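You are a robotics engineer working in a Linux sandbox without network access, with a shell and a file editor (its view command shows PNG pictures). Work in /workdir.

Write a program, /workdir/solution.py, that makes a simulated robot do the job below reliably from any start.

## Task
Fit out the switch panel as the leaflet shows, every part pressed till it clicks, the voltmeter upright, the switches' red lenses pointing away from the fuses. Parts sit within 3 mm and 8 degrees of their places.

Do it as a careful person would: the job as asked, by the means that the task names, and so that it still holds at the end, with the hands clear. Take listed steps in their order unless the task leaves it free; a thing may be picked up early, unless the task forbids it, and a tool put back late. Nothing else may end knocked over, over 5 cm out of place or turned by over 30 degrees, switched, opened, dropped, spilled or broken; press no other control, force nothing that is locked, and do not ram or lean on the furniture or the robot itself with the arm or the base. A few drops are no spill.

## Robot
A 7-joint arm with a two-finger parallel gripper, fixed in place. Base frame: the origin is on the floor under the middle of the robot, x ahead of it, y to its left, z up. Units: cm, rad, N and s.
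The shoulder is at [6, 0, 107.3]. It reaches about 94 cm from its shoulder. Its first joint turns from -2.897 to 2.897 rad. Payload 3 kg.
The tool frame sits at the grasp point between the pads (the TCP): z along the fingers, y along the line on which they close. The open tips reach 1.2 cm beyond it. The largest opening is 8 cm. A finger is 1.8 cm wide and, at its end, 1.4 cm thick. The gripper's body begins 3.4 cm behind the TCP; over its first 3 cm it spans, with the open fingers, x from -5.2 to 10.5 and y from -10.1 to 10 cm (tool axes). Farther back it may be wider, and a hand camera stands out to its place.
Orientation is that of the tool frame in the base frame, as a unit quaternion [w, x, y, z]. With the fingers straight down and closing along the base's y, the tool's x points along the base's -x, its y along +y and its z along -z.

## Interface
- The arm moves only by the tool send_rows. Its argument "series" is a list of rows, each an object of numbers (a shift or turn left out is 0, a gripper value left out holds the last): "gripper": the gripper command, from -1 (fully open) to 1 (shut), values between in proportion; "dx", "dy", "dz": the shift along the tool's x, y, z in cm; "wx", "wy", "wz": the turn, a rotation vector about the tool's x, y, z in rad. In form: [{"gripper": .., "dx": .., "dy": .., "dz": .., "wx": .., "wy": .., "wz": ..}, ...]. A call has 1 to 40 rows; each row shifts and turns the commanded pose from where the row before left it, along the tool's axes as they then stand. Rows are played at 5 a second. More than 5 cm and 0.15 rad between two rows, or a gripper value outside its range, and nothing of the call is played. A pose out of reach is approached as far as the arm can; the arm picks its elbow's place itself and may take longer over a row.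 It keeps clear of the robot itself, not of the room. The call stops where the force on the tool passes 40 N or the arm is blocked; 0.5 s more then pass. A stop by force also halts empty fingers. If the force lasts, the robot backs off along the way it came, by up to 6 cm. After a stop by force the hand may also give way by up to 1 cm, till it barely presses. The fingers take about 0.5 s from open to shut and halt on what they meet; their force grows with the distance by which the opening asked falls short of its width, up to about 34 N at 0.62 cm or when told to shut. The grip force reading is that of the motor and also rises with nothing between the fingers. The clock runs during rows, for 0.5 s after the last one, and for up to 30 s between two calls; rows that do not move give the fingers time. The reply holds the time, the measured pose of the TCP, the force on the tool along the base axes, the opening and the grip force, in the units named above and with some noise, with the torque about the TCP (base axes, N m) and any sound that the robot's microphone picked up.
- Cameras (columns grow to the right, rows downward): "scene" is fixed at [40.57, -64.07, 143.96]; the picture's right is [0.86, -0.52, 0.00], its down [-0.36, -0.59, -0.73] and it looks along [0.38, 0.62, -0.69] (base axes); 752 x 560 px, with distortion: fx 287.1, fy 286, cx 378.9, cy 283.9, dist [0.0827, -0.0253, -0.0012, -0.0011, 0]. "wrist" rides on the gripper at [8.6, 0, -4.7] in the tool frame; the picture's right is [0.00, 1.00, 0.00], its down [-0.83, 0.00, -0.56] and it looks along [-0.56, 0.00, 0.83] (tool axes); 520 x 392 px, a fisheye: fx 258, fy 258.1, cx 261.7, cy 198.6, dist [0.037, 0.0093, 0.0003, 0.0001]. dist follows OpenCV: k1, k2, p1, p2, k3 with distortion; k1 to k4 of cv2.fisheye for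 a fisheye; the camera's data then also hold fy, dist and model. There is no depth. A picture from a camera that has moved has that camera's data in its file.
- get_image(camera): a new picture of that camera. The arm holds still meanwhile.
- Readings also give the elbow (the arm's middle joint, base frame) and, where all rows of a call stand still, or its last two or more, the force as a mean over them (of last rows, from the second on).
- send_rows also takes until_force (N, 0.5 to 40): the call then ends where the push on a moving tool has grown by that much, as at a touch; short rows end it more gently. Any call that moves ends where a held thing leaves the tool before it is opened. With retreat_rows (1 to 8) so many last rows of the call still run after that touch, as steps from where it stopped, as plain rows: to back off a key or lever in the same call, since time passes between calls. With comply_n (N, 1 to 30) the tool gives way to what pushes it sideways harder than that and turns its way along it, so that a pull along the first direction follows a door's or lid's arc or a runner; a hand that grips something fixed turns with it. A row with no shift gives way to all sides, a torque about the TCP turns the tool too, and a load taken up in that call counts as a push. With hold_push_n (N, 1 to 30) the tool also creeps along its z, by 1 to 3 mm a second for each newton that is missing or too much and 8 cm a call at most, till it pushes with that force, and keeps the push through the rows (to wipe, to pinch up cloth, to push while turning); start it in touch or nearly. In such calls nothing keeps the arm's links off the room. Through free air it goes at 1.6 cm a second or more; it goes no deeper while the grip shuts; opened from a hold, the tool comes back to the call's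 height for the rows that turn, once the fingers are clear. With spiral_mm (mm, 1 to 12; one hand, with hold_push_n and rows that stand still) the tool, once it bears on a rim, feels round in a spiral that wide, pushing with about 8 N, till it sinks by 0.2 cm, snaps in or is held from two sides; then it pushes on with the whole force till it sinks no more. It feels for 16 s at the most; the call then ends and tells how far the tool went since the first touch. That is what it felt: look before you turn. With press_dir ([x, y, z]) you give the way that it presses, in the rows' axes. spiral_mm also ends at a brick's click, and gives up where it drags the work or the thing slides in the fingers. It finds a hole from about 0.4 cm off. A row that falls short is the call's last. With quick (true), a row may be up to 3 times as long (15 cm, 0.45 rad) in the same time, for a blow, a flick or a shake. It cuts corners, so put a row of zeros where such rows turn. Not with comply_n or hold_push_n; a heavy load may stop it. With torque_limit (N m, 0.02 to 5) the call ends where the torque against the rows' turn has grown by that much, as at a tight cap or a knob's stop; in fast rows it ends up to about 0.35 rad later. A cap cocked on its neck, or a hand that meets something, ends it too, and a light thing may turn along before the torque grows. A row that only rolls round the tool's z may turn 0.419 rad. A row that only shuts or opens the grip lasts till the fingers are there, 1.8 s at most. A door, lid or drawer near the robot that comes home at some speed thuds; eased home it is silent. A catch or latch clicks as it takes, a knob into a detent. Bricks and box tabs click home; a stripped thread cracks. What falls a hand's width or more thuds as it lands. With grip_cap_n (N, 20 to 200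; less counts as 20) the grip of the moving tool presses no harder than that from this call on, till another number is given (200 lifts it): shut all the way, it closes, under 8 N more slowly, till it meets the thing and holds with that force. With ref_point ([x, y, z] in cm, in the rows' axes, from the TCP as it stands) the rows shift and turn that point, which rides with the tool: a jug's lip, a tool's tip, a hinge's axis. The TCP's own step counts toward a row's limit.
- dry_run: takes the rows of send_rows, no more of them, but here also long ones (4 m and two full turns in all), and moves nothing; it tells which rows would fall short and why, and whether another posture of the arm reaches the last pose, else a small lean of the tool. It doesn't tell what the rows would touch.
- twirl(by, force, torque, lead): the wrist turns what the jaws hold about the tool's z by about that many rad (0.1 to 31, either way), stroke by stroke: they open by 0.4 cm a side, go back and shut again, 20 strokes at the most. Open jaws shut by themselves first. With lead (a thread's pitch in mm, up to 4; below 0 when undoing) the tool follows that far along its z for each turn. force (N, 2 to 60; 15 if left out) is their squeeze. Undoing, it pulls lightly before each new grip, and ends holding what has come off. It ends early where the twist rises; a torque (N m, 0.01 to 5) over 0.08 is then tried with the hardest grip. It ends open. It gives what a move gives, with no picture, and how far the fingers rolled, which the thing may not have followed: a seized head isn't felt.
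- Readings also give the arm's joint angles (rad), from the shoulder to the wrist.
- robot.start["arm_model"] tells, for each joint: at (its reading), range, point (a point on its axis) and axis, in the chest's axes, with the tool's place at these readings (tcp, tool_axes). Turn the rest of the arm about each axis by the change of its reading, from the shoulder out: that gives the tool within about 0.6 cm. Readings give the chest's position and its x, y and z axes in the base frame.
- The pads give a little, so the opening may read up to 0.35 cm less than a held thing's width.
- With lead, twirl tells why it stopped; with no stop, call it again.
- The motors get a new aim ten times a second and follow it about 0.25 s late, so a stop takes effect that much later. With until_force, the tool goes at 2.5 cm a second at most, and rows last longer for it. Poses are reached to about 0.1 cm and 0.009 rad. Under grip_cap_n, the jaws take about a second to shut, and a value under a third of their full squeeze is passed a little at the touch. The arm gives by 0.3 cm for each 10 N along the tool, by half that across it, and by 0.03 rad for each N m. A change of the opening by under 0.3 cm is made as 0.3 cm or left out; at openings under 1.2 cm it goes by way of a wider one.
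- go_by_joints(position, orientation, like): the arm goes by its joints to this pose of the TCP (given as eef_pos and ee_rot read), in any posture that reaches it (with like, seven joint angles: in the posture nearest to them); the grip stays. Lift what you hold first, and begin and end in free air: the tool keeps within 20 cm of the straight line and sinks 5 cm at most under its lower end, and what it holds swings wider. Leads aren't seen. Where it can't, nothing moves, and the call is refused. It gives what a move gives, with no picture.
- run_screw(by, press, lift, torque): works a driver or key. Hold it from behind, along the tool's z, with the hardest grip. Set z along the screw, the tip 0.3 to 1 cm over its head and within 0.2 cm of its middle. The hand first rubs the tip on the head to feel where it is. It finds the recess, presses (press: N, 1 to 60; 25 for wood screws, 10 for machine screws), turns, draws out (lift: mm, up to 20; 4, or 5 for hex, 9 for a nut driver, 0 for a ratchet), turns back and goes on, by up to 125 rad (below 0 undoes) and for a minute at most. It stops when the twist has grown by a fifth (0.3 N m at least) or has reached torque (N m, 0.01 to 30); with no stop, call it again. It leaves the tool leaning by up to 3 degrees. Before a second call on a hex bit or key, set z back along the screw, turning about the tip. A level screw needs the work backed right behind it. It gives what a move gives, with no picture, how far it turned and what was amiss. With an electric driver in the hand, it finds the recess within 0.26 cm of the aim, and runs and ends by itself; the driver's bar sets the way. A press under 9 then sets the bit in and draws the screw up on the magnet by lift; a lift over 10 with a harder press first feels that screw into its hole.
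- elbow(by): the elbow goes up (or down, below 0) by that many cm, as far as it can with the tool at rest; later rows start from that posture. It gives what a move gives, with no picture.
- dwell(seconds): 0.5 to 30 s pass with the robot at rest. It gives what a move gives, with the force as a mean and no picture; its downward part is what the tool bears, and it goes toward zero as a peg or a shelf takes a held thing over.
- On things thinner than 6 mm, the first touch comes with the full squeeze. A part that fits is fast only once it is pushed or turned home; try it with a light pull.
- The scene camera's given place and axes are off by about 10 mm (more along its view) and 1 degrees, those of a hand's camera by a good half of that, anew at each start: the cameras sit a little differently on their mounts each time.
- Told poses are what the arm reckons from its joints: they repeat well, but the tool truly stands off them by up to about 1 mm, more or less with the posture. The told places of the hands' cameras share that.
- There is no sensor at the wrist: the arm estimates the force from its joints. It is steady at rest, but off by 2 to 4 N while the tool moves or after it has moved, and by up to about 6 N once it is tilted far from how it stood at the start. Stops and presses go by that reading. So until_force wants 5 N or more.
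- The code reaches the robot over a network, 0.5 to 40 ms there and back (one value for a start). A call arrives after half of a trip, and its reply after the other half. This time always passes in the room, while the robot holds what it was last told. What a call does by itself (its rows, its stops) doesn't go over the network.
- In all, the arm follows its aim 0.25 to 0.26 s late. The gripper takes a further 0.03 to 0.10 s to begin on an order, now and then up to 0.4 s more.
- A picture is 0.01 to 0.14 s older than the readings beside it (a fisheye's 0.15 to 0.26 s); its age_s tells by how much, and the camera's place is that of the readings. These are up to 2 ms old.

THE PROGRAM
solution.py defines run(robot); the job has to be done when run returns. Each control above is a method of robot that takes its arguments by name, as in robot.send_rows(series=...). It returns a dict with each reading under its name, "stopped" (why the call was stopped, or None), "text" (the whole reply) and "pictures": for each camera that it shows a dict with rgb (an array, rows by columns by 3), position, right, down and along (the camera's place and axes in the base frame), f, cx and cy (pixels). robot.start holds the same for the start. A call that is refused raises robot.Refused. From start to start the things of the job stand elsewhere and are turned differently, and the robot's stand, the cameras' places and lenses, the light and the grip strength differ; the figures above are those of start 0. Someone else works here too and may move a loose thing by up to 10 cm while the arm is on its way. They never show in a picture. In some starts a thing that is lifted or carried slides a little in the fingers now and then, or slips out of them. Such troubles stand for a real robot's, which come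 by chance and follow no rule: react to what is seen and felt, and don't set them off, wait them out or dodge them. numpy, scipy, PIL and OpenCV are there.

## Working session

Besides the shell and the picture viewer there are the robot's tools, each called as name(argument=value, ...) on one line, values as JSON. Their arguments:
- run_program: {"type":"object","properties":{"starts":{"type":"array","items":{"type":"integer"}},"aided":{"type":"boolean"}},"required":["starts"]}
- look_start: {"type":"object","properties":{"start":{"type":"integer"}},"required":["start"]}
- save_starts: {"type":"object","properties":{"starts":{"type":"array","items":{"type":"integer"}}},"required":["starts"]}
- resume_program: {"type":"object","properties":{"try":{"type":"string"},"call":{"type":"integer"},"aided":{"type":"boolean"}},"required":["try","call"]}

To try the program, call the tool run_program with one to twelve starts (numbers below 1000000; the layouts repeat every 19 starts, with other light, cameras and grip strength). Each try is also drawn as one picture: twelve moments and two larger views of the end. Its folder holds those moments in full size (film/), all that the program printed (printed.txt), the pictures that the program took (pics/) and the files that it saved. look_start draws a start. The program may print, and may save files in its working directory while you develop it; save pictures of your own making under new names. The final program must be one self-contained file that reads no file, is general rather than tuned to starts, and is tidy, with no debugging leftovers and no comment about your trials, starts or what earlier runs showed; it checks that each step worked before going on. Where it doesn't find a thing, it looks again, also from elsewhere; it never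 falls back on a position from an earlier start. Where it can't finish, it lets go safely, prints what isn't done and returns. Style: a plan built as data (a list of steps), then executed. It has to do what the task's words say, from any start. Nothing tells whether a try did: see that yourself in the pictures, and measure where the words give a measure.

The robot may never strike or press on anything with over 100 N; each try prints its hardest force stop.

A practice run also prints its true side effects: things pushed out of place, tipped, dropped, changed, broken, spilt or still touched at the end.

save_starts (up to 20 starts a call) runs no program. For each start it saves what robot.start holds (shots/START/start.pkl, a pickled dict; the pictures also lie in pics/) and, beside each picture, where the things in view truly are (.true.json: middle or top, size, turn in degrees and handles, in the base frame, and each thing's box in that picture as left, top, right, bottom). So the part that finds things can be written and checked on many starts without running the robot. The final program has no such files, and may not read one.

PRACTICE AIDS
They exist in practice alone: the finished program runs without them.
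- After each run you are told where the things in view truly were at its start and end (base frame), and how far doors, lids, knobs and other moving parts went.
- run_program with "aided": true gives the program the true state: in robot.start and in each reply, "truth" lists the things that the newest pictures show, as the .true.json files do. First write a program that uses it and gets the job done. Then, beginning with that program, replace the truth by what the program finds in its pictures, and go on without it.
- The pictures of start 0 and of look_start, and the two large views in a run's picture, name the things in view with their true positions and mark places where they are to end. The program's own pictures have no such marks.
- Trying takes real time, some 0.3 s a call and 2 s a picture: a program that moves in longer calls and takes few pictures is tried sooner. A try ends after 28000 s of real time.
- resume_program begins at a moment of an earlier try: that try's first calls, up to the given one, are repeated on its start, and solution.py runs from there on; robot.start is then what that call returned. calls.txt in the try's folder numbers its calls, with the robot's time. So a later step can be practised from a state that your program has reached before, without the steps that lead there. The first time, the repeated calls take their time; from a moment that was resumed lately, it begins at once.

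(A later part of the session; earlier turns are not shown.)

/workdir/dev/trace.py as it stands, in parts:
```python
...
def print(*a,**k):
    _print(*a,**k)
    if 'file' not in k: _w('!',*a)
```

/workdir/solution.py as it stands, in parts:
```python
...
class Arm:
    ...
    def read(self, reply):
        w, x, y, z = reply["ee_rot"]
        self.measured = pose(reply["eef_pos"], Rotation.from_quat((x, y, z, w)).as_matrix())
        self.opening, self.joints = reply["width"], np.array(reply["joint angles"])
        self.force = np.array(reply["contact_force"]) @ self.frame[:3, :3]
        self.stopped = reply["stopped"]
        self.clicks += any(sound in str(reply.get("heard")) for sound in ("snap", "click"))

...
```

View /workdir/runs/065_start21019/film.png

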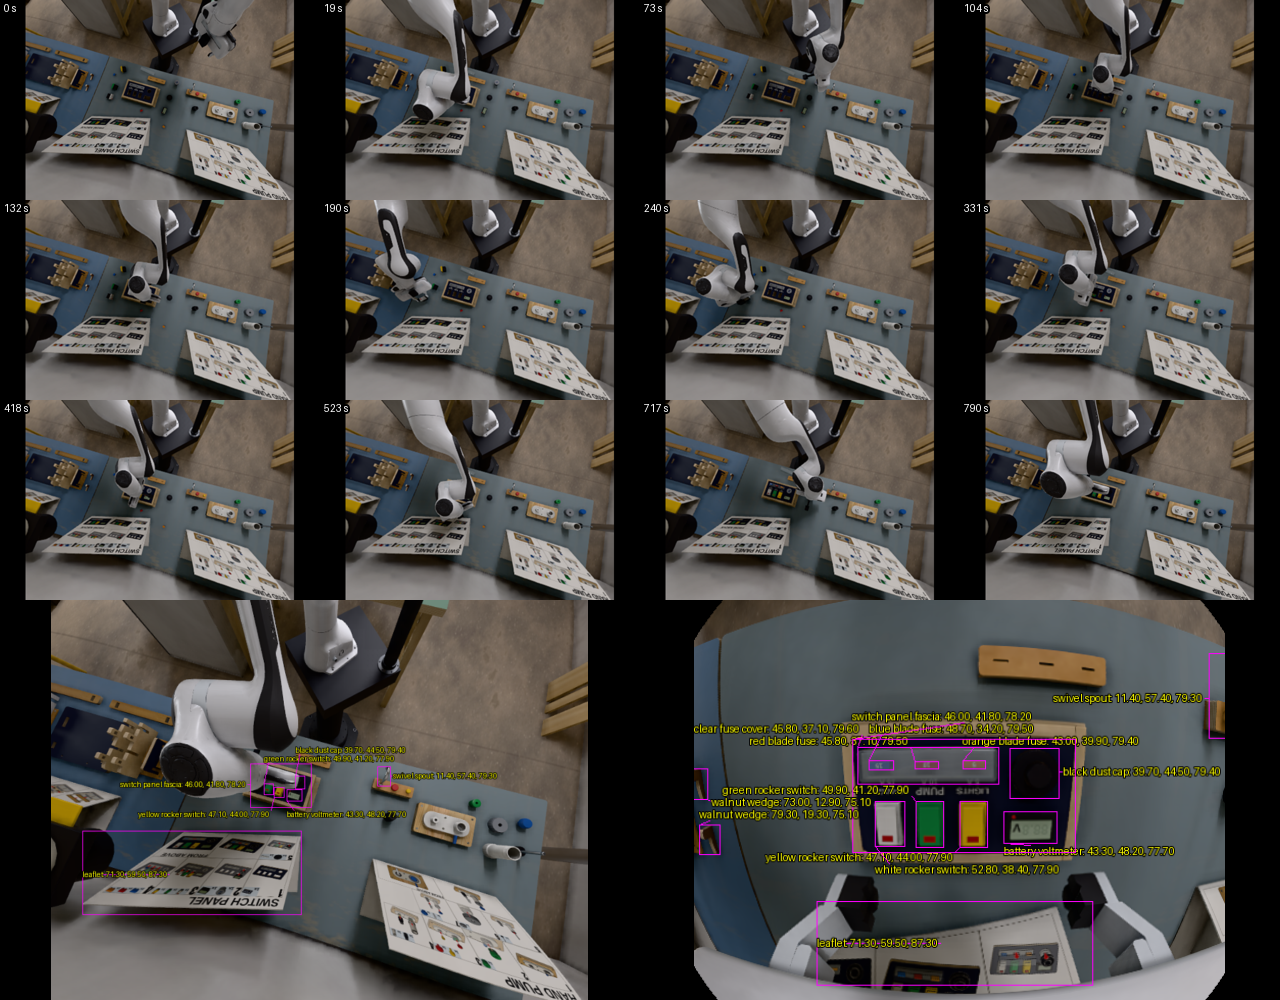

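run_program(starts=[21020,21021,21022,21023,21024,21025,21026,21027,21028,21029])

```text
start 21020: the program ran to its end; ended at 920 s after 686 calls; force stops 1, the hardest at 40 N; side effects: none; picture: runs/066_start21020/film.png
truly, at the start (base frame, cm): battery voltmeter middle [3.9, 61.4, 75.4], turned 39.0 degrees; round charger middle [-3.6, 68.4, 75.7], turned -83.0 degrees; yellow rocker switch middle [27.0, 72.6, 75.2], turned 128.0 degrees; green rocker switch middle [46.9, 47.4, 75.2], turned 52.0 degrees; white rocker switch middle [44.4, 57.6, 75.2], turned -157.0 degrees; orange blade fuse middle [20.1, 74.2, 74.3], turned 93.0 degrees; red blade fuse middle [24.7, 50.3, 74.3], turned 177.0 degrees; blue blade fuse middle [2.1, 52.7, 74.3], turned 113.0 degrees; clear fuse cover middle [33.6, 45.6, 75.2], turned 12.0 degrees; black dust cap middle [-3.3, 53.2, 75.0], turned -78.0 degrees; switch panel fascia middle [23.0, 62.0, 78.2], turned 0.0 degrees
truly, at the end (base frame, cm): battery voltmeter middle [16.6, 64.7, 77.7], turned 0.0 degrees; yellow rocker switch middle [22.2, 64.4, 77.9], turned 0.0 degrees; green rocker switch middle [26.2, 64.4, 77.9], turned 0.0 degrees; white rocker switch middle [30.2, 64.4, 77.9], turned 0.0 degrees; orange blade fuse middle [22.2, 58.6, 79.5], turned -1.0 degrees; red blade fuse middle [26.2, 58.6, 79.5], turned 0.0 degrees; blue blade fuse middle [30.2, 58.6, 79.5], turned -1.0 degrees; clear fuse cover middle [26.2, 58.6, 79.6], turned -1.0 degrees; black dust cap middle [16.6, 59.5, 79.4], turned -95.0 degrees; switch panel fascia middle [23.0, 62.0, 78.2], turned 0.0 degrees; leaflet middle [22.9, 92.2, 87.3], turned -4.0 degrees; swivel spout middle [-12.5, 48.7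, 79.3], turned 0.0 degrees; walnut wedge middle [62.5, 60.7, 75.1], turned 90.0 degrees; walnut wedge middle [62.5, 69.7, 75.1], turned 90.0 degrees
Setback: the fingers closed to 5.3 cm on the green switch.
Setback: the blue fuse doesn't enter its seat.
The panel is fitted out.

start 21021: the program ran to its end; ended at 781 s after 579 calls; force stops 0; side effects: none; picture: runs/066_start21021/film.png
truly, at the start (base frame, cm): battery voltmeter middle [69.3, 20.7, 75.4], turned -18.0 degrees; round charger middle [59.6, 19.5, 75.7], turned 105.0 degrees; yellow rocker switch middle [62.5, -23.5, 75.2], turned 133.0 degrees; green rocker switch middle [69.6, -30.7, 75.2], turned 64.0 degrees; white rocker switch middle [69.9, -23.4, 75.2], turned -74.0 degrees; orange blade fuse middle [69.6, 15.2, 74.3], turned 83.0 degrees; red blade fuse middle [64.0, 3.5, 74.4], turned -91.0 degrees; blue blade fuse middle [75.8, 11.3, 74.5], turned -96.0 degrees; clear fuse cover middle [59.4, -11.4, 75.2], turned -103.0 degrees; black dust cap middle [53.7, 0.1, 75.0], turned 166.0 degrees; swivel spout middle [58.7, 32.5, 79.3], turned -90.0 degrees; red inlet valve middle [61.0, 38.0, 76.0], turned -90.0 degrees; yellow outlet valve middle [61.0, 43.0, 76.0], turned -90.0 degrees
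truly, at the end (base frame, cm): battery voltmeter middle [74.7, 3.4, 77.7], turned -90.0 degrees; yellow rocker switch middle [74.4, -2.2, 77.9], turned -90.0 degrees; green rocker switch middle [74.4, -6.2, 77.9], turned -90.0 degrees; white rocker switch middle [74.4, -10.2, 77.9], turned -90.0 degrees; orange blade fuse middle [68.6, -2.3, 79.5], turned -90.0 degrees; red blade fuse middle [68.6, -6.2, 79.5], turned -89.0 degrees; blue blade fuse middle [68.6, -10.2, 79.4], turned -89.0 degrees; clear fuse cover middle [68.6, -6.2, 79.6], turned 91.0 degrees; black dust cap middle [69.5, 3.4, 79.4], turned 167.0 degrees; switch panel fascia middle [72.0, -3.0, 78.2], turned -90.0 degrees; leaflet middle [92.0, -4.8, 87.3], turned -89.0 degrees; swivel spout middle [58.7, 32.5, 79.3], turned -90.0 degrees; walnut wedge middle [70.7, -42.5, 75.1], turned 0.0 degrees; walnut wedge middle [79.7, -42.5, 75.1], turned 0.0 degrees
The panel is fitted out.

start 21022: the program ran to its end; ended at 1040 s after 796 calls; force stops 0; side effects: none; picture: runs/066_start21022/film.png
truly, at the start (base frame, cm): battery voltmeter middle [4.7, 78.4, 75.4], turned -76.0 degrees; round charger middle [26.2, 45.9, 75.7], turned 94.0 degrees; yellow rocker switch middle [45.2, 39.6, 75.2], turned -135.0 degrees; green rocker switch middle [48.3, 46.2, 75.2], turned -68.0 degrees; white rocker switch middle [40.4, 28.9, 75.2], turned 1.0 degrees; orange blade fuse middle [31.3, 72.8, 74.3], turned -166.0 degrees; red blade fuse middle [44.9, 55.4, 74.3], turned -65.0 degrees; blue blade fuse middle [6.2, 61.0, 74.3], turned -176.0 degrees; clear fuse cover middle [31.3, 35.7, 75.2], turned 124.0 degrees; black dust cap middle [17.4, 74.2, 75.0], turned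 -64.0 degrees; swivel spout middle [-2.7, 71.6, 79.3], turned -45.0 degrees
truly, at the end (base frame, cm): battery voltmeter middle [29.2, 62.3, 77.7], turned -45.0 degrees; yellow rocker switch middle [32.9, 58.2, 77.9], turned -45.0 degrees; green rocker switch middle [35.8, 55.3, 77.9], turned -45.0 degrees; white rocker switch middle [38.6, 52.5, 77.9], turned -45.0 degrees; orange blade fuse middle [28.9, 54.0, 79.4], turned -45.0 degrees; red blade fuse middle [31.7, 51.2, 79.4], turned -45.0 degrees; blue blade fuse middle [34.5, 48.4, 79.4], turned -45.0 degrees; clear fuse cover middle [31.7, 51.2, 79.6], turned 135.0 degrees; black dust cap middle [25.5, 58.6, 79.4], turned -80.0 degrees; switch panel fascia middle [31.8, 55.9, 78.2], turned -45.0 degrees; leaflet middle [42.7, 84.5, 87.3], turned -43.0 degrees; swivel spout middle [-2.7, 71.6, 79.3], turned -45.0 degrees; walnut wedge middle [58.8, 27.0, 75.1], turned 45.0 degrees; walnut wedge middle [65.2, 33.4, 75.1], turned 45.0 degrees
Setback: the arm was stopped on its way (stopped in row 7: the held thing left the tool; the commanded pose is now the measured one).
Setback: the blue fuse doesn't enter its seat.
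The panel is fitted out.

start 21023: the program ran to its end; ended at 933 s after 696 calls; force stops 0; side effects: none; picture: runs/066_start21023/film.png
truly, at the start (base frame, cm): battery voltmeter middle [67.6, 20.0, 75.4], turned -8.0 degrees; round charger middle [86.7, -11.3, 75.7], turned -152.0 degrees; yellow rocker switch middle [59.4, -15.7, 75.2], turned -76.0 degrees; green rocker switch middle [71.3, -34.0, 75.2], turned -30.0 degrees; white rocker switch middle [81.2, -27.6, 75.2], turned 151.0 degrees; orange blade fuse middle [66.6, -28.6, 74.3], turned -175.0 degrees; red blade fuse middle [56.6, -10.0, 74.3], turned -158.0 degrees; blue blade fuse middle [76.5, 14.1, 74.3], turned 78.0 degrees; clear fuse cover middle [60.7, -38.1, 75.2], turned 130.0 degrees; black dust cap middle [84.1, 2.6, 75.0], turned 55.0 degrees; swivel spout middle [58.7, 27.5, 79.3], turned -90.0 degrees; switch panel fascia middle [72.0, -8.0, 78.2], turned -90.0 degrees; red inlet valve middle [61.0, 33.0, 76.0], turned -90.0 degrees
truly, at the end (base frame, cm): battery voltmeter middle [74.7, -1.6, 77.7], turned -90.0 degrees; yellow rocker switch middle [74.4, -7.2, 77.9], turned -90.0 degrees; green rocker switch middle [74.4, -11.2, 77.9], turned -90.0 degrees; white rocker switch middle [74.4, -15.2, 77.9], turned -90.0 degrees; orange blade fuse middle [68.6, -7.3, 79.4], turned -90.0 degrees; red blade fuse middle [68.6, -11.2, 79.4], turned -90.0 degrees; blue blade fuse middle [68.6, -15.3, 79.4], turned -91.0 degrees; clear fuse cover middle [68.6, -11.2, 79.6], turned 90.0 degrees; black dust cap middle [69.5, -1.6, 79.4], turned 54.0 degrees; switch panel fascia middle [72.0, -8.0, 78.2], turned -90.0 degrees; leaflet middle [101.4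, -3.3, 87.3], turned -91.0 degrees; swivel spout middle [58.7, 27.5, 79.3], turned -90.0 degrees; walnut wedge middle [70.7, -47.5, 75.1], turned 0.0 degrees; walnut wedge middle [79.7, -47.5, 75.1], turned 0.0 degrees
Setback: the fuse cover doesn't enter its seat.
The panel is fitted out.

start 21024: the program ran to its end; ended at 729 s after 538 calls; force stops 0; side effects: none; picture: runs/066_start21024/film.png
truly, at the start (base frame, cm): battery voltmeter middle [22.1, 49.9, 75.4], turned -166.0 degrees; round charger middle [39.3, 64.8, 75.7], turned 114.0 degrees; yellow rocker switch middle [54.8, 50.2, 75.2], turned -47.0 degrees; green rocker switch middle [74.5, 36.4, 75.2], turned 93.0 degrees; white rocker switch middle [66.7, 24.1, 75.2], turned -1.0 degrees; orange blade fuse middle [17.4, 53.5, 74.3], turned 173.0 degrees; red blade fuse middle [39.8, 58.2, 74.3], turned 7.0 degrees; blue blade fuse middle [55.3, 24.2, 74.3], turned 60.0 degrees; clear fuse cover middle [29.8, 56.4, 75.2], turned 174.0 degrees; black dust cap middle [19.9, 62.0, 75.0], turned 28.0 degrees; swivel spout middle [11.5, 57.4, 79.3], turned -45.0 degrees; red inlet valve middle [9.2, 62.9, 76.0], turned -45.0 degrees; yellow outlet valve middle [5.7, 66.5, 76.0], turned -45.0 degrees; black riser middle [16.3, 71.4, 76.6], turned -45.0 degrees
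truly, at the end (base frame, cm): battery voltmeter middle [43.3, 48.2, 77.7], turned -45.0 degrees; yellow rocker switch middle [47.1, 44.0, 77.9], turned -45.0 degrees; green rocker switch middle [49.9, 41.2, 77.9], turned -45.0 degrees; white rocker switch middle [52.7, 38.4, 77.9], turned -45.0 degrees; orange blade fuse middle [43.0, 39.9, 79.4], turned -45.0 degrees; red blade fuse middle [45.8, 37.1, 79.4], turned -45.0 degrees; blue blade fuse middle [48.6, 34.3, 79.5], turned -45.0 degrees; clear fuse cover middle [45.8, 37.1, 79.6], turned 135.0 degrees; black dust cap middle [39.7, 44.5, 79.4], turned 27.0 degrees; switch panel fascia middle [46.0, 41.8, 78.2], turned -45.0 degrees; leaflet middle [59.8, 68.3, 87.3], turned -51.0 degrees; swivel spout middle [11.5, 57.4, 79.3], turned -45.0 degrees; walnut wedge middle [73.0, 12.9, 75.1], turned 45.0 degrees; walnut wedge middle [79.3, 19.2, 75.1], turned 45.0 degrees
The panel is fitted out.

start 21025: the program ran to its end; ended at 779 s after 584 calls; force stops 1, the hardest at 40 N; side effects: none; picture: runs/066_start21025/film.png
truly, at the start (base frame, cm): battery voltmeter middle [81.4, 18.6, 75.4], turned -43.0 degrees; round charger middle [79.1, 30.9, 75.7], turned 132.0 degrees; yellow rocker switch middle [80.9, -15.4, 75.2], turned -81.0 degrees; green rocker switch middle [58.5, -12.9, 75.2], turned -78.0 degrees; white rocker switch middle [85.9, -6.2, 75.2], turned -54.0 degrees; orange blade fuse middle [58.4, -3.1, 74.3], turned 116.0 degrees; red blade fuse middle [63.7, 22.1, 74.3], turned -46.0 degrees; blue blade fuse middle [59.9, 28.3, 74.3], turned 0.0 degrees; clear fuse cover middle [55.4, -24.8, 75.2], turned 111.0 degrees; black dust cap middle [53.1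, 15.4, 75.0], turned 33.0 degrees
truly, at the end (base frame, cm): battery voltmeter middle [74.7, 8.4, 77.7], turned -90.0 degrees; yellow rocker switch middle [74.4, 2.8, 77.9], turned -90.0 degrees; green rocker switch middle [74.4, -1.2, 77.9], turned -89.0 degrees; white rocker switch middle [74.4, -5.2, 77.9], turned -90.0 degrees; orange blade fuse middle [68.6, 2.8, 79.5], turned -90.0 degrees; red blade fuse middle [68.6, -1.2, 79.4], turned -90.0 degrees; blue blade fuse middle [68.6, -5.2, 79.5], turned -90.0 degrees; clear fuse cover middle [68.6, -1.2, 79.6], turned 90.0 degrees; black dust cap middle [69.5, 8.4, 79.4], turned 32.0 degrees; switch panel fascia middle [72.0, 2.0, 78.2], turned -90.0 degrees; leaflet middle [100.9, -2.6, 87.3], turned -93.0 degrees; swivel spout middle [58.7, 37.5, 79.3], turned -90.0 degrees; walnut wedge middle [70.7, -37.5, 75.1], turned 0.0 degrees; walnut wedge middle [79.7, -37.5, 75.1], turned 0.0 degrees
The panel is fitted out.

start 21026: the program ran to its end; ended at 808 s after 614 calls; force stops 0; side effects: none; picture: runs/066_start21026/film.png
truly, at the start (base frame, cm): battery voltmeter middle [34.5, 60.2, 75.4], turned -23.0 degrees; round charger middle [28.2, 67.6, 75.7], turned 106.0 degrees; yellow rocker switch middle [41.6, 19.9, 75.2], turned -109.0 degrees; green rocker switch middle [58.1, 45.7, 75.2], turned 133.0 degrees; white rocker switch middle [58.0, 26.0, 75.2], turned -128.0 degrees; orange blade fuse middle [55.5, 17.5, 74.3], turned -170.0 degrees; red blade fuse middle [25.8, 35.5, 74.3], turned 77.0 degrees; blue blade fuse middle [38.4, 67.7, 74.3], turned 148.0 degrees; clear fuse cover middle [44.7, 24.8, 75.2], turned -39.0 degrees; black dust cap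 middle [30.8, 30.6, 75.0], turned 2.0 degrees; switch panel fascia middle [46.0, 41.7, 78.2], turned -45.0 degrees; walnut wedge middle [73.0, 12.9, 75.1], turned 45.0 degrees; walnut wedge middle [79.3, 19.2, 75.1], turned 45.0 degrees; black divider middle [80.3, 11.7, 77.6], turned 45.0 degrees
truly, at the end (base frame, cm): battery voltmeter middle [43.3, 48.2, 77.7], turned -45.0 degrees; yellow rocker switch middle [47.1, 44.1, 77.9], turned -45.0 degrees; green rocker switch middle [49.9, 41.2, 77.9], turned -45.0 degrees; white rocker switch middle [52.7, 38.4, 77.9], turned -45.0 degrees; orange blade fuse middle [43.0, 40.0, 79.5], turned -45.0 degrees; red blade fuse middle [45.8, 37.1, 79.4], turned -45.0 degrees; blue blade fuse middle [48.6, 34.3, 79.4], turned -45.0 degrees; clear fuse cover middle [45.8, 37.1, 79.6], turned -45.0 degrees; black dust cap middle [39.7, 44.5, 79.4], turned 3.0 degrees; switch panel fascia middle [46.0, 41.8, 78.2], turned -45.0 degrees; leaflet middle [58.8, 66.9, 87.3], turned -48.0 degrees; swivel spout middle [11.5, 57.4, 79.3], turned -45.0 degrees; walnut wedge middle [73.0, 12.9, 75.1], turned 45.0 degrees; walnut wedge middle [79.3, 19.2, 75.1], turned 45.0 degrees
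The panel is fitted out.

start 21027: the program ran to its end; ended at 920 s after 672 calls; force stops 0; side effects: none; picture: runs/066_start21027/film.png
truly, at the start (base frame, cm): battery voltmeter middle [41.4, 26.6, 75.4], turned -57.0 degrees; round charger middle [30.0, 41.7, 75.7], turned -177.0 degrees; yellow rocker switch middle [71.7, 23.2, 75.2], turned 107.0 degrees; green rocker switch middle [53.6, 26.3, 75.2], turned -98.0 degrees; white rocker switch middle [80.9, 33.6, 75.2], turned 137.0 degrees; orange blade fuse middle [37.0, 46.2, 74.3], turned -112.0 degrees; red blade fuse middle [36.0, 33.1, 74.3], turned -82.0 degrees; blue blade fuse middle [68.7, 41.8, 74.3], turned -81.0 degrees; clear fuse cover middle [58.9, 14.8, 75.2], turned -70.0 degrees; black dust cap middle [30.3, 58.6, 75.0], turned -64.0 degrees; switch panel fascia middle [56.6, 38.2, 78.2], turned -45.0 degrees
truly, at the end (base frame, cm): battery voltmeter middle [53.9, 44.6, 77.7], turned -45.0 degrees; yellow rocker switch middle [57.6, 40.5, 77.9], turned -45.0 degrees; green rocker switch middle [60.5, 37.6, 77.9], turned -45.0 degrees; white rocker switch middle [63.3, 34.8, 77.9], turned -45.0 degrees; orange blade fuse middle [53.5, 36.4, 79.5], turned -45.0 degrees; red blade fuse middle [56.3, 33.6, 79.4], turned -44.0 degrees; blue blade fuse middle [59.2, 30.7, 79.4], turned -45.0 degrees; clear fuse cover middle [56.4, 33.5, 79.6], turned 135.0 degrees; black dust cap middle [50.2, 41.0, 79.4], turned -66.0 degrees; switch panel fascia middle [56.5, 38.2, 78.2], turned -45.0 degrees; leaflet middle [63.8, 65.1, 87.3], turned -47.0 degrees; swivel spout middle [22.1, 53.9, 79.3], turned -45.0 degrees; walnut wedge middle [83.6, 9.4,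 75.1], turned 45.0 degrees; walnut wedge middle [89.9, 15.7, 75.1], turned 45.0 degrees
Setback: the arm was stopped on its way (stopped in row 4: the held thing left the tool; the commanded pose is now the measured one).
Setback: the arm was stopped on its way (stopped in row 24: the held thing left the tool; the commanded pose is now the measured one).
The panel is fitted out.

start 21028: the program ran to its end; ended at 760 s after 573 calls; force stops 0; side effects: none; picture: runs/066_start21028/film.png
truly, at the start (base frame, cm): battery voltmeter middle [2.2, 57.6, 75.4], turned 12.0 degrees; round charger middle [-7.6, 58.5, 75.7], turned -8.0 degrees; yellow rocker switch middle [49.6, 58.4, 75.2], turned 100.0 degrees; green rocker switch middle [41.9, 53.8, 75.2], turned -24.0 degrees; white rocker switch middle [40.8, 46.4, 75.2], turned -4.0 degrees; orange blade fuse middle [33.3, 43.7, 74.3], turned 134.0 degrees; red blade fuse middle [11.8, 42.4, 74.3], turned 128.0 degrees; blue blade fuse middle [16.0, 72.8, 74.3], turned 95.0 degrees; clear fuse cover middle [25.8, 72.6, 75.2], turned 15.0 degrees; black dust cap middle [1.3, 49.1, 75.0], turned -151.0 degrees; swivel spout middle [-12.5, 48.7, 79.3], turned 0.0 degrees; red inlet valve middle [-18.0, 51.0, 76.0], turned 0.0 degrees; yellow outlet valve middle [-23.0, 51.0, 76.0], turned 0.0 degrees; black riser middle [-19.0, 62.0, 76.6], turned 0.0 degrees
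truly, at the end (base frame, cm): battery voltmeter middle [16.6, 64.7, 77.7], turned 0.0 degrees; yellow rocker switch middle [22.2, 64.4, 77.9], turned 0.0 degrees; green rocker switch middle [26.2, 64.4, 77.9], turned 0.0 degrees; white rocker switch middle [30.2, 64.4, 77.9], turned 0.0 degrees; orange blade fuse middle [22.1, 58.6, 79.5], turned 0.0 degrees; red blade fuse middle [26.2, 58.5, 79.5], turned 0.0 degrees; blue blade fuse middle [30.2, 58.6, 79.4], turned 0.0 degrees; clear fuse cover middle [26.2, 58.6, 79.6], turned 0.0 degrees; black dust cap middle [16.6, 59.5, 79.4], turned -154.0 degrees; switch panel fascia middle [23.0, 62.0, 78.2], turned 0.0 degrees; leaflet middle [13.3, 90.0, 87.3], turned 3.0 degrees; swivel spout middle [-12.5, 48.7, 79.3], turned 0.0 degrees; walnut wedge middle [62.5, 60.7, 75.1], turned 90.0 degrees; walnut wedge middle [62.5, 69.7, 75.1], turned 90.0 degrees
Setback: the fingers closed to 0.0 cm on the white switch.
The panel is fitted out.

start 21029: the program ran to its end; ended at 845 s after 645 calls; force stops 0; side effects: none; picture: runs/066_start21029/film.png
truly, at the start (base frame, cm): battery voltmeter middle [82.7, 9.0, 75.4], turned 34.0 degrees; round charger middle [65.9, 12.7, 75.7], turned 36.0 degrees; yellow rocker switch middle [84.7, -29.2, 75.2], turned 27.0 degrees; green rocker switch middle [53.4, -11.4, 75.2], turned -153.0 degrees; white rocker switch middle [61.0, -35.5, 75.2], turned -148.0 degrees; orange blade fuse middle [71.4, -34.9, 74.3], turned 55.0 degrees; red blade fuse middle [82.4, -22.4, 74.3], turned 131.0 degrees; blue blade fuse middle [53.7, 2.6, 74.3], turned 149.0 degrees; clear fuse cover middle [61.0, -18.0, 75.2], turned -87.0 degrees; black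 dust cap middle [57.0, 12.3, 75.0], turned -106.0 degrees; switch panel fascia middle [72.0, -8.0, 78.2], turned -90.0 degrees
truly, at the end (base frame, cm): battery voltmeter middle [74.7, -1.7, 77.7], turned -90.0 degrees; yellow rocker switch middle [74.4, -7.3, 77.9], turned -90.0 degrees; green rocker switch middle [74.4, -11.3, 77.9], turned -90.0 degrees; white rocker switch middle [74.4, -15.3, 77.9], turned -90.0 degrees; orange blade fuse middle [68.6, -7.3, 79.4], turned -90.0 degrees; red blade fuse middle [68.6, -11.2, 79.4], turned -90.0 degrees; blue blade fuse middle [68.6, -15.3, 79.4], turned -91.0 degrees; clear fuse cover middle [68.6, -11.3, 79.6], turned -90.0 degrees; black dust cap middle [69.5, -1.7, 79.4], turned -110.0 degrees; switch panel fascia middle [72.0, -8.1, 78.2], turned -90.0 degrees; leaflet middle [102.2, -5.5, 87.3], turned -93.0 degrees; swivel spout middle [58.7, 27.5, 79.3], turned -90.0 degrees; walnut wedge middle [70.7, -47.5, 75.1], turned 0.0 degrees; walnut wedge middle [79.7, -47.5, 75.1], turned 0.0 degrees
Setback: the arm was stopped on its way (stopped in row 7: the held thing left the tool; the commanded pose is now the measured one).
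The panel is fitted out.
```

```bash
cd /workdir; md5sum solution.py dev/final_v4.py runs/065_start21010/solution.py runs/066_start21029/solution.py; python /tmp/c.py; head -30 solution.py; grep -n '#' solution.py | grep -v -- '-----' | cut -c1-150; grep -c 'print(' solution.py; cat runs/06[56]_*/printed.txt | cut -c1-75 | sort | uniq -c
```

```text
21514642e993edd7400591fa97a89586  solution.py
21514642e993edd7400591fa97a89586  dev/final_v4.py
21514642e993edd7400591fa97a89586  runs/065_start21010/solution.py
21514642e993edd7400591fa97a89586  runs/066_start21029/solution.py
unused def run
undefined set()
0 33 130
[]
"""Fit out the switch panel as its leaflet shows.

Lengths are in cm, angles in rad, forces in N; a pose is a 4 x 4 matrix. Once the panel is found, all
work is done in the bench frame: its origin lies on the bench top under the middle of the fascia, x runs
to the right along the panel, y away from its front edge and z up.
"""
import functools
import itertools
import math
from dataclasses import dataclass, replace

import cv2
import numpy as np
from scipy.ndimage import gaussian_filter1d
from scipy.optimize import least_squares
from scipy.spatial.transform import Rotation

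DEG = math.pi / 180
X, Y, Z = np.eye(3)


# ---------------------------------------------------------------- poses

def spin(axis, angle):
    """Rotation matrices about a coordinate axis (0, 1 or 2), for one angle or an array of them."""
    angle = np.asarray(angle, float)
    i, j = (axis + 1) % 3, (axis + 2) % 3
    out = np.zeros(angle.shape + (3, 3))
    out[..., axis, axis] = 1
    out[..., i, i] = out[..., j, j] = np.cos(angle)
103:# How each paint looks against the bench top around it: the logarithms of its brightness and of its red and
104:# blue over its green, then how much each of them varies.
226:# Space that the hand keeps out of: the neighbouring work places, the extraction pipe and the wall.
240:    centre: np.ndarray      # where the tool's centre is best put
242:    rough: bool = False     # the part may turn as the fingers close
254:    marks: tuple            # the paints that tell it from the other parts
255:    seat: np.ndarray        # its pose in the panel
256:    entry: float            # how far above its seat it meets the rim that guides it
258:    press: tuple            # to press it home: the fingers' opening, the hand's heading, the fingertips' height
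259:    rests: tuple            # the ways it can lie, as (axis, degrees) from upright; the usual ones first
261:    symmetry: int = 1       # how many turns about z look and fit alike
262:    slant: float = 0.0      # how far the hand may lean while it fits the part
263:    short: float = 0.0      # how far above its seat the hand has to let go of it
264:    covers: tuple = ()      # the parts that it may knock on its way in
268:    misses: int = 0         # how often it has failed to enter its seat
269:    tried: bool = False     # whether it has been over the panel since the parts that it covers were last felt
622:    support: float      # the evidence summed over the part's area
623:    colour: float       # the mean evidence for its telling paint
624:    edges: float        # the share of its edges that are found
625:    exposed: float      # the share of it that is in view
1041:                # A long load may swing between the pads.
1131:    grip: Grip          # None for a slide under the fingertips
1132:    hold: np.ndarray    # the tool's pose in the part's frame
1133:    goal: np.ndarray    # the part's pose at the end
1134:    final: bool         # whether the goal is the part's seat
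1137:    sure: bool = True   # whether the part will stay as the goal has it
1266:        rise = 1.0 if part.clear else 0.0   # lower down, a pad could slip into the hollow cover
1345:    # what is known
1357:    # looking
1414:            return True     # on its end it shows too little outline; the fingers will tell
1422:            # One picture may take the top of a clear end for its foot, so the sighting amid the others counts.
1448:    # the steps
1528:    # moving a part
1654:                break   # what it covers has to be felt before the next try
1657:            # Its closed side has met the fuses: it is upside down.
3
      1 Setback: the arm was stopped on its way (stopped in row 24: the held thing 
      3 Setback: the arm was stopped on its way (stopped in row 4: the held thing l
      1 Setback: the arm was stopped on its way (stopped in row 5: the held thing l
      2 Setback: the arm was stopped on its way (stopped in row 7: the held thing l
      2 Setback: the blue fuse doesn't enter its seat.
      1 Setback: the fingers closed to 0.0 cm on the white switch.
      1 Setback: the fingers closed to 5.3 cm on the green switch.
      1 Setback: the fuse cover doesn't enter its seat.
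     20 The panel is fitted out.
```

```bash
cd /workdir && md5sum solution.py dev/final_v4.py && python3 -c "import ast;ast.parse(open('solution.py').read());print('parses')" && wc -l solution.py
```

```text
21514642e993edd7400591fa97a89586  solution.py
21514642e993edd7400591fa97a89586  dev/final_v4.py
parses
1751 solution.py
```

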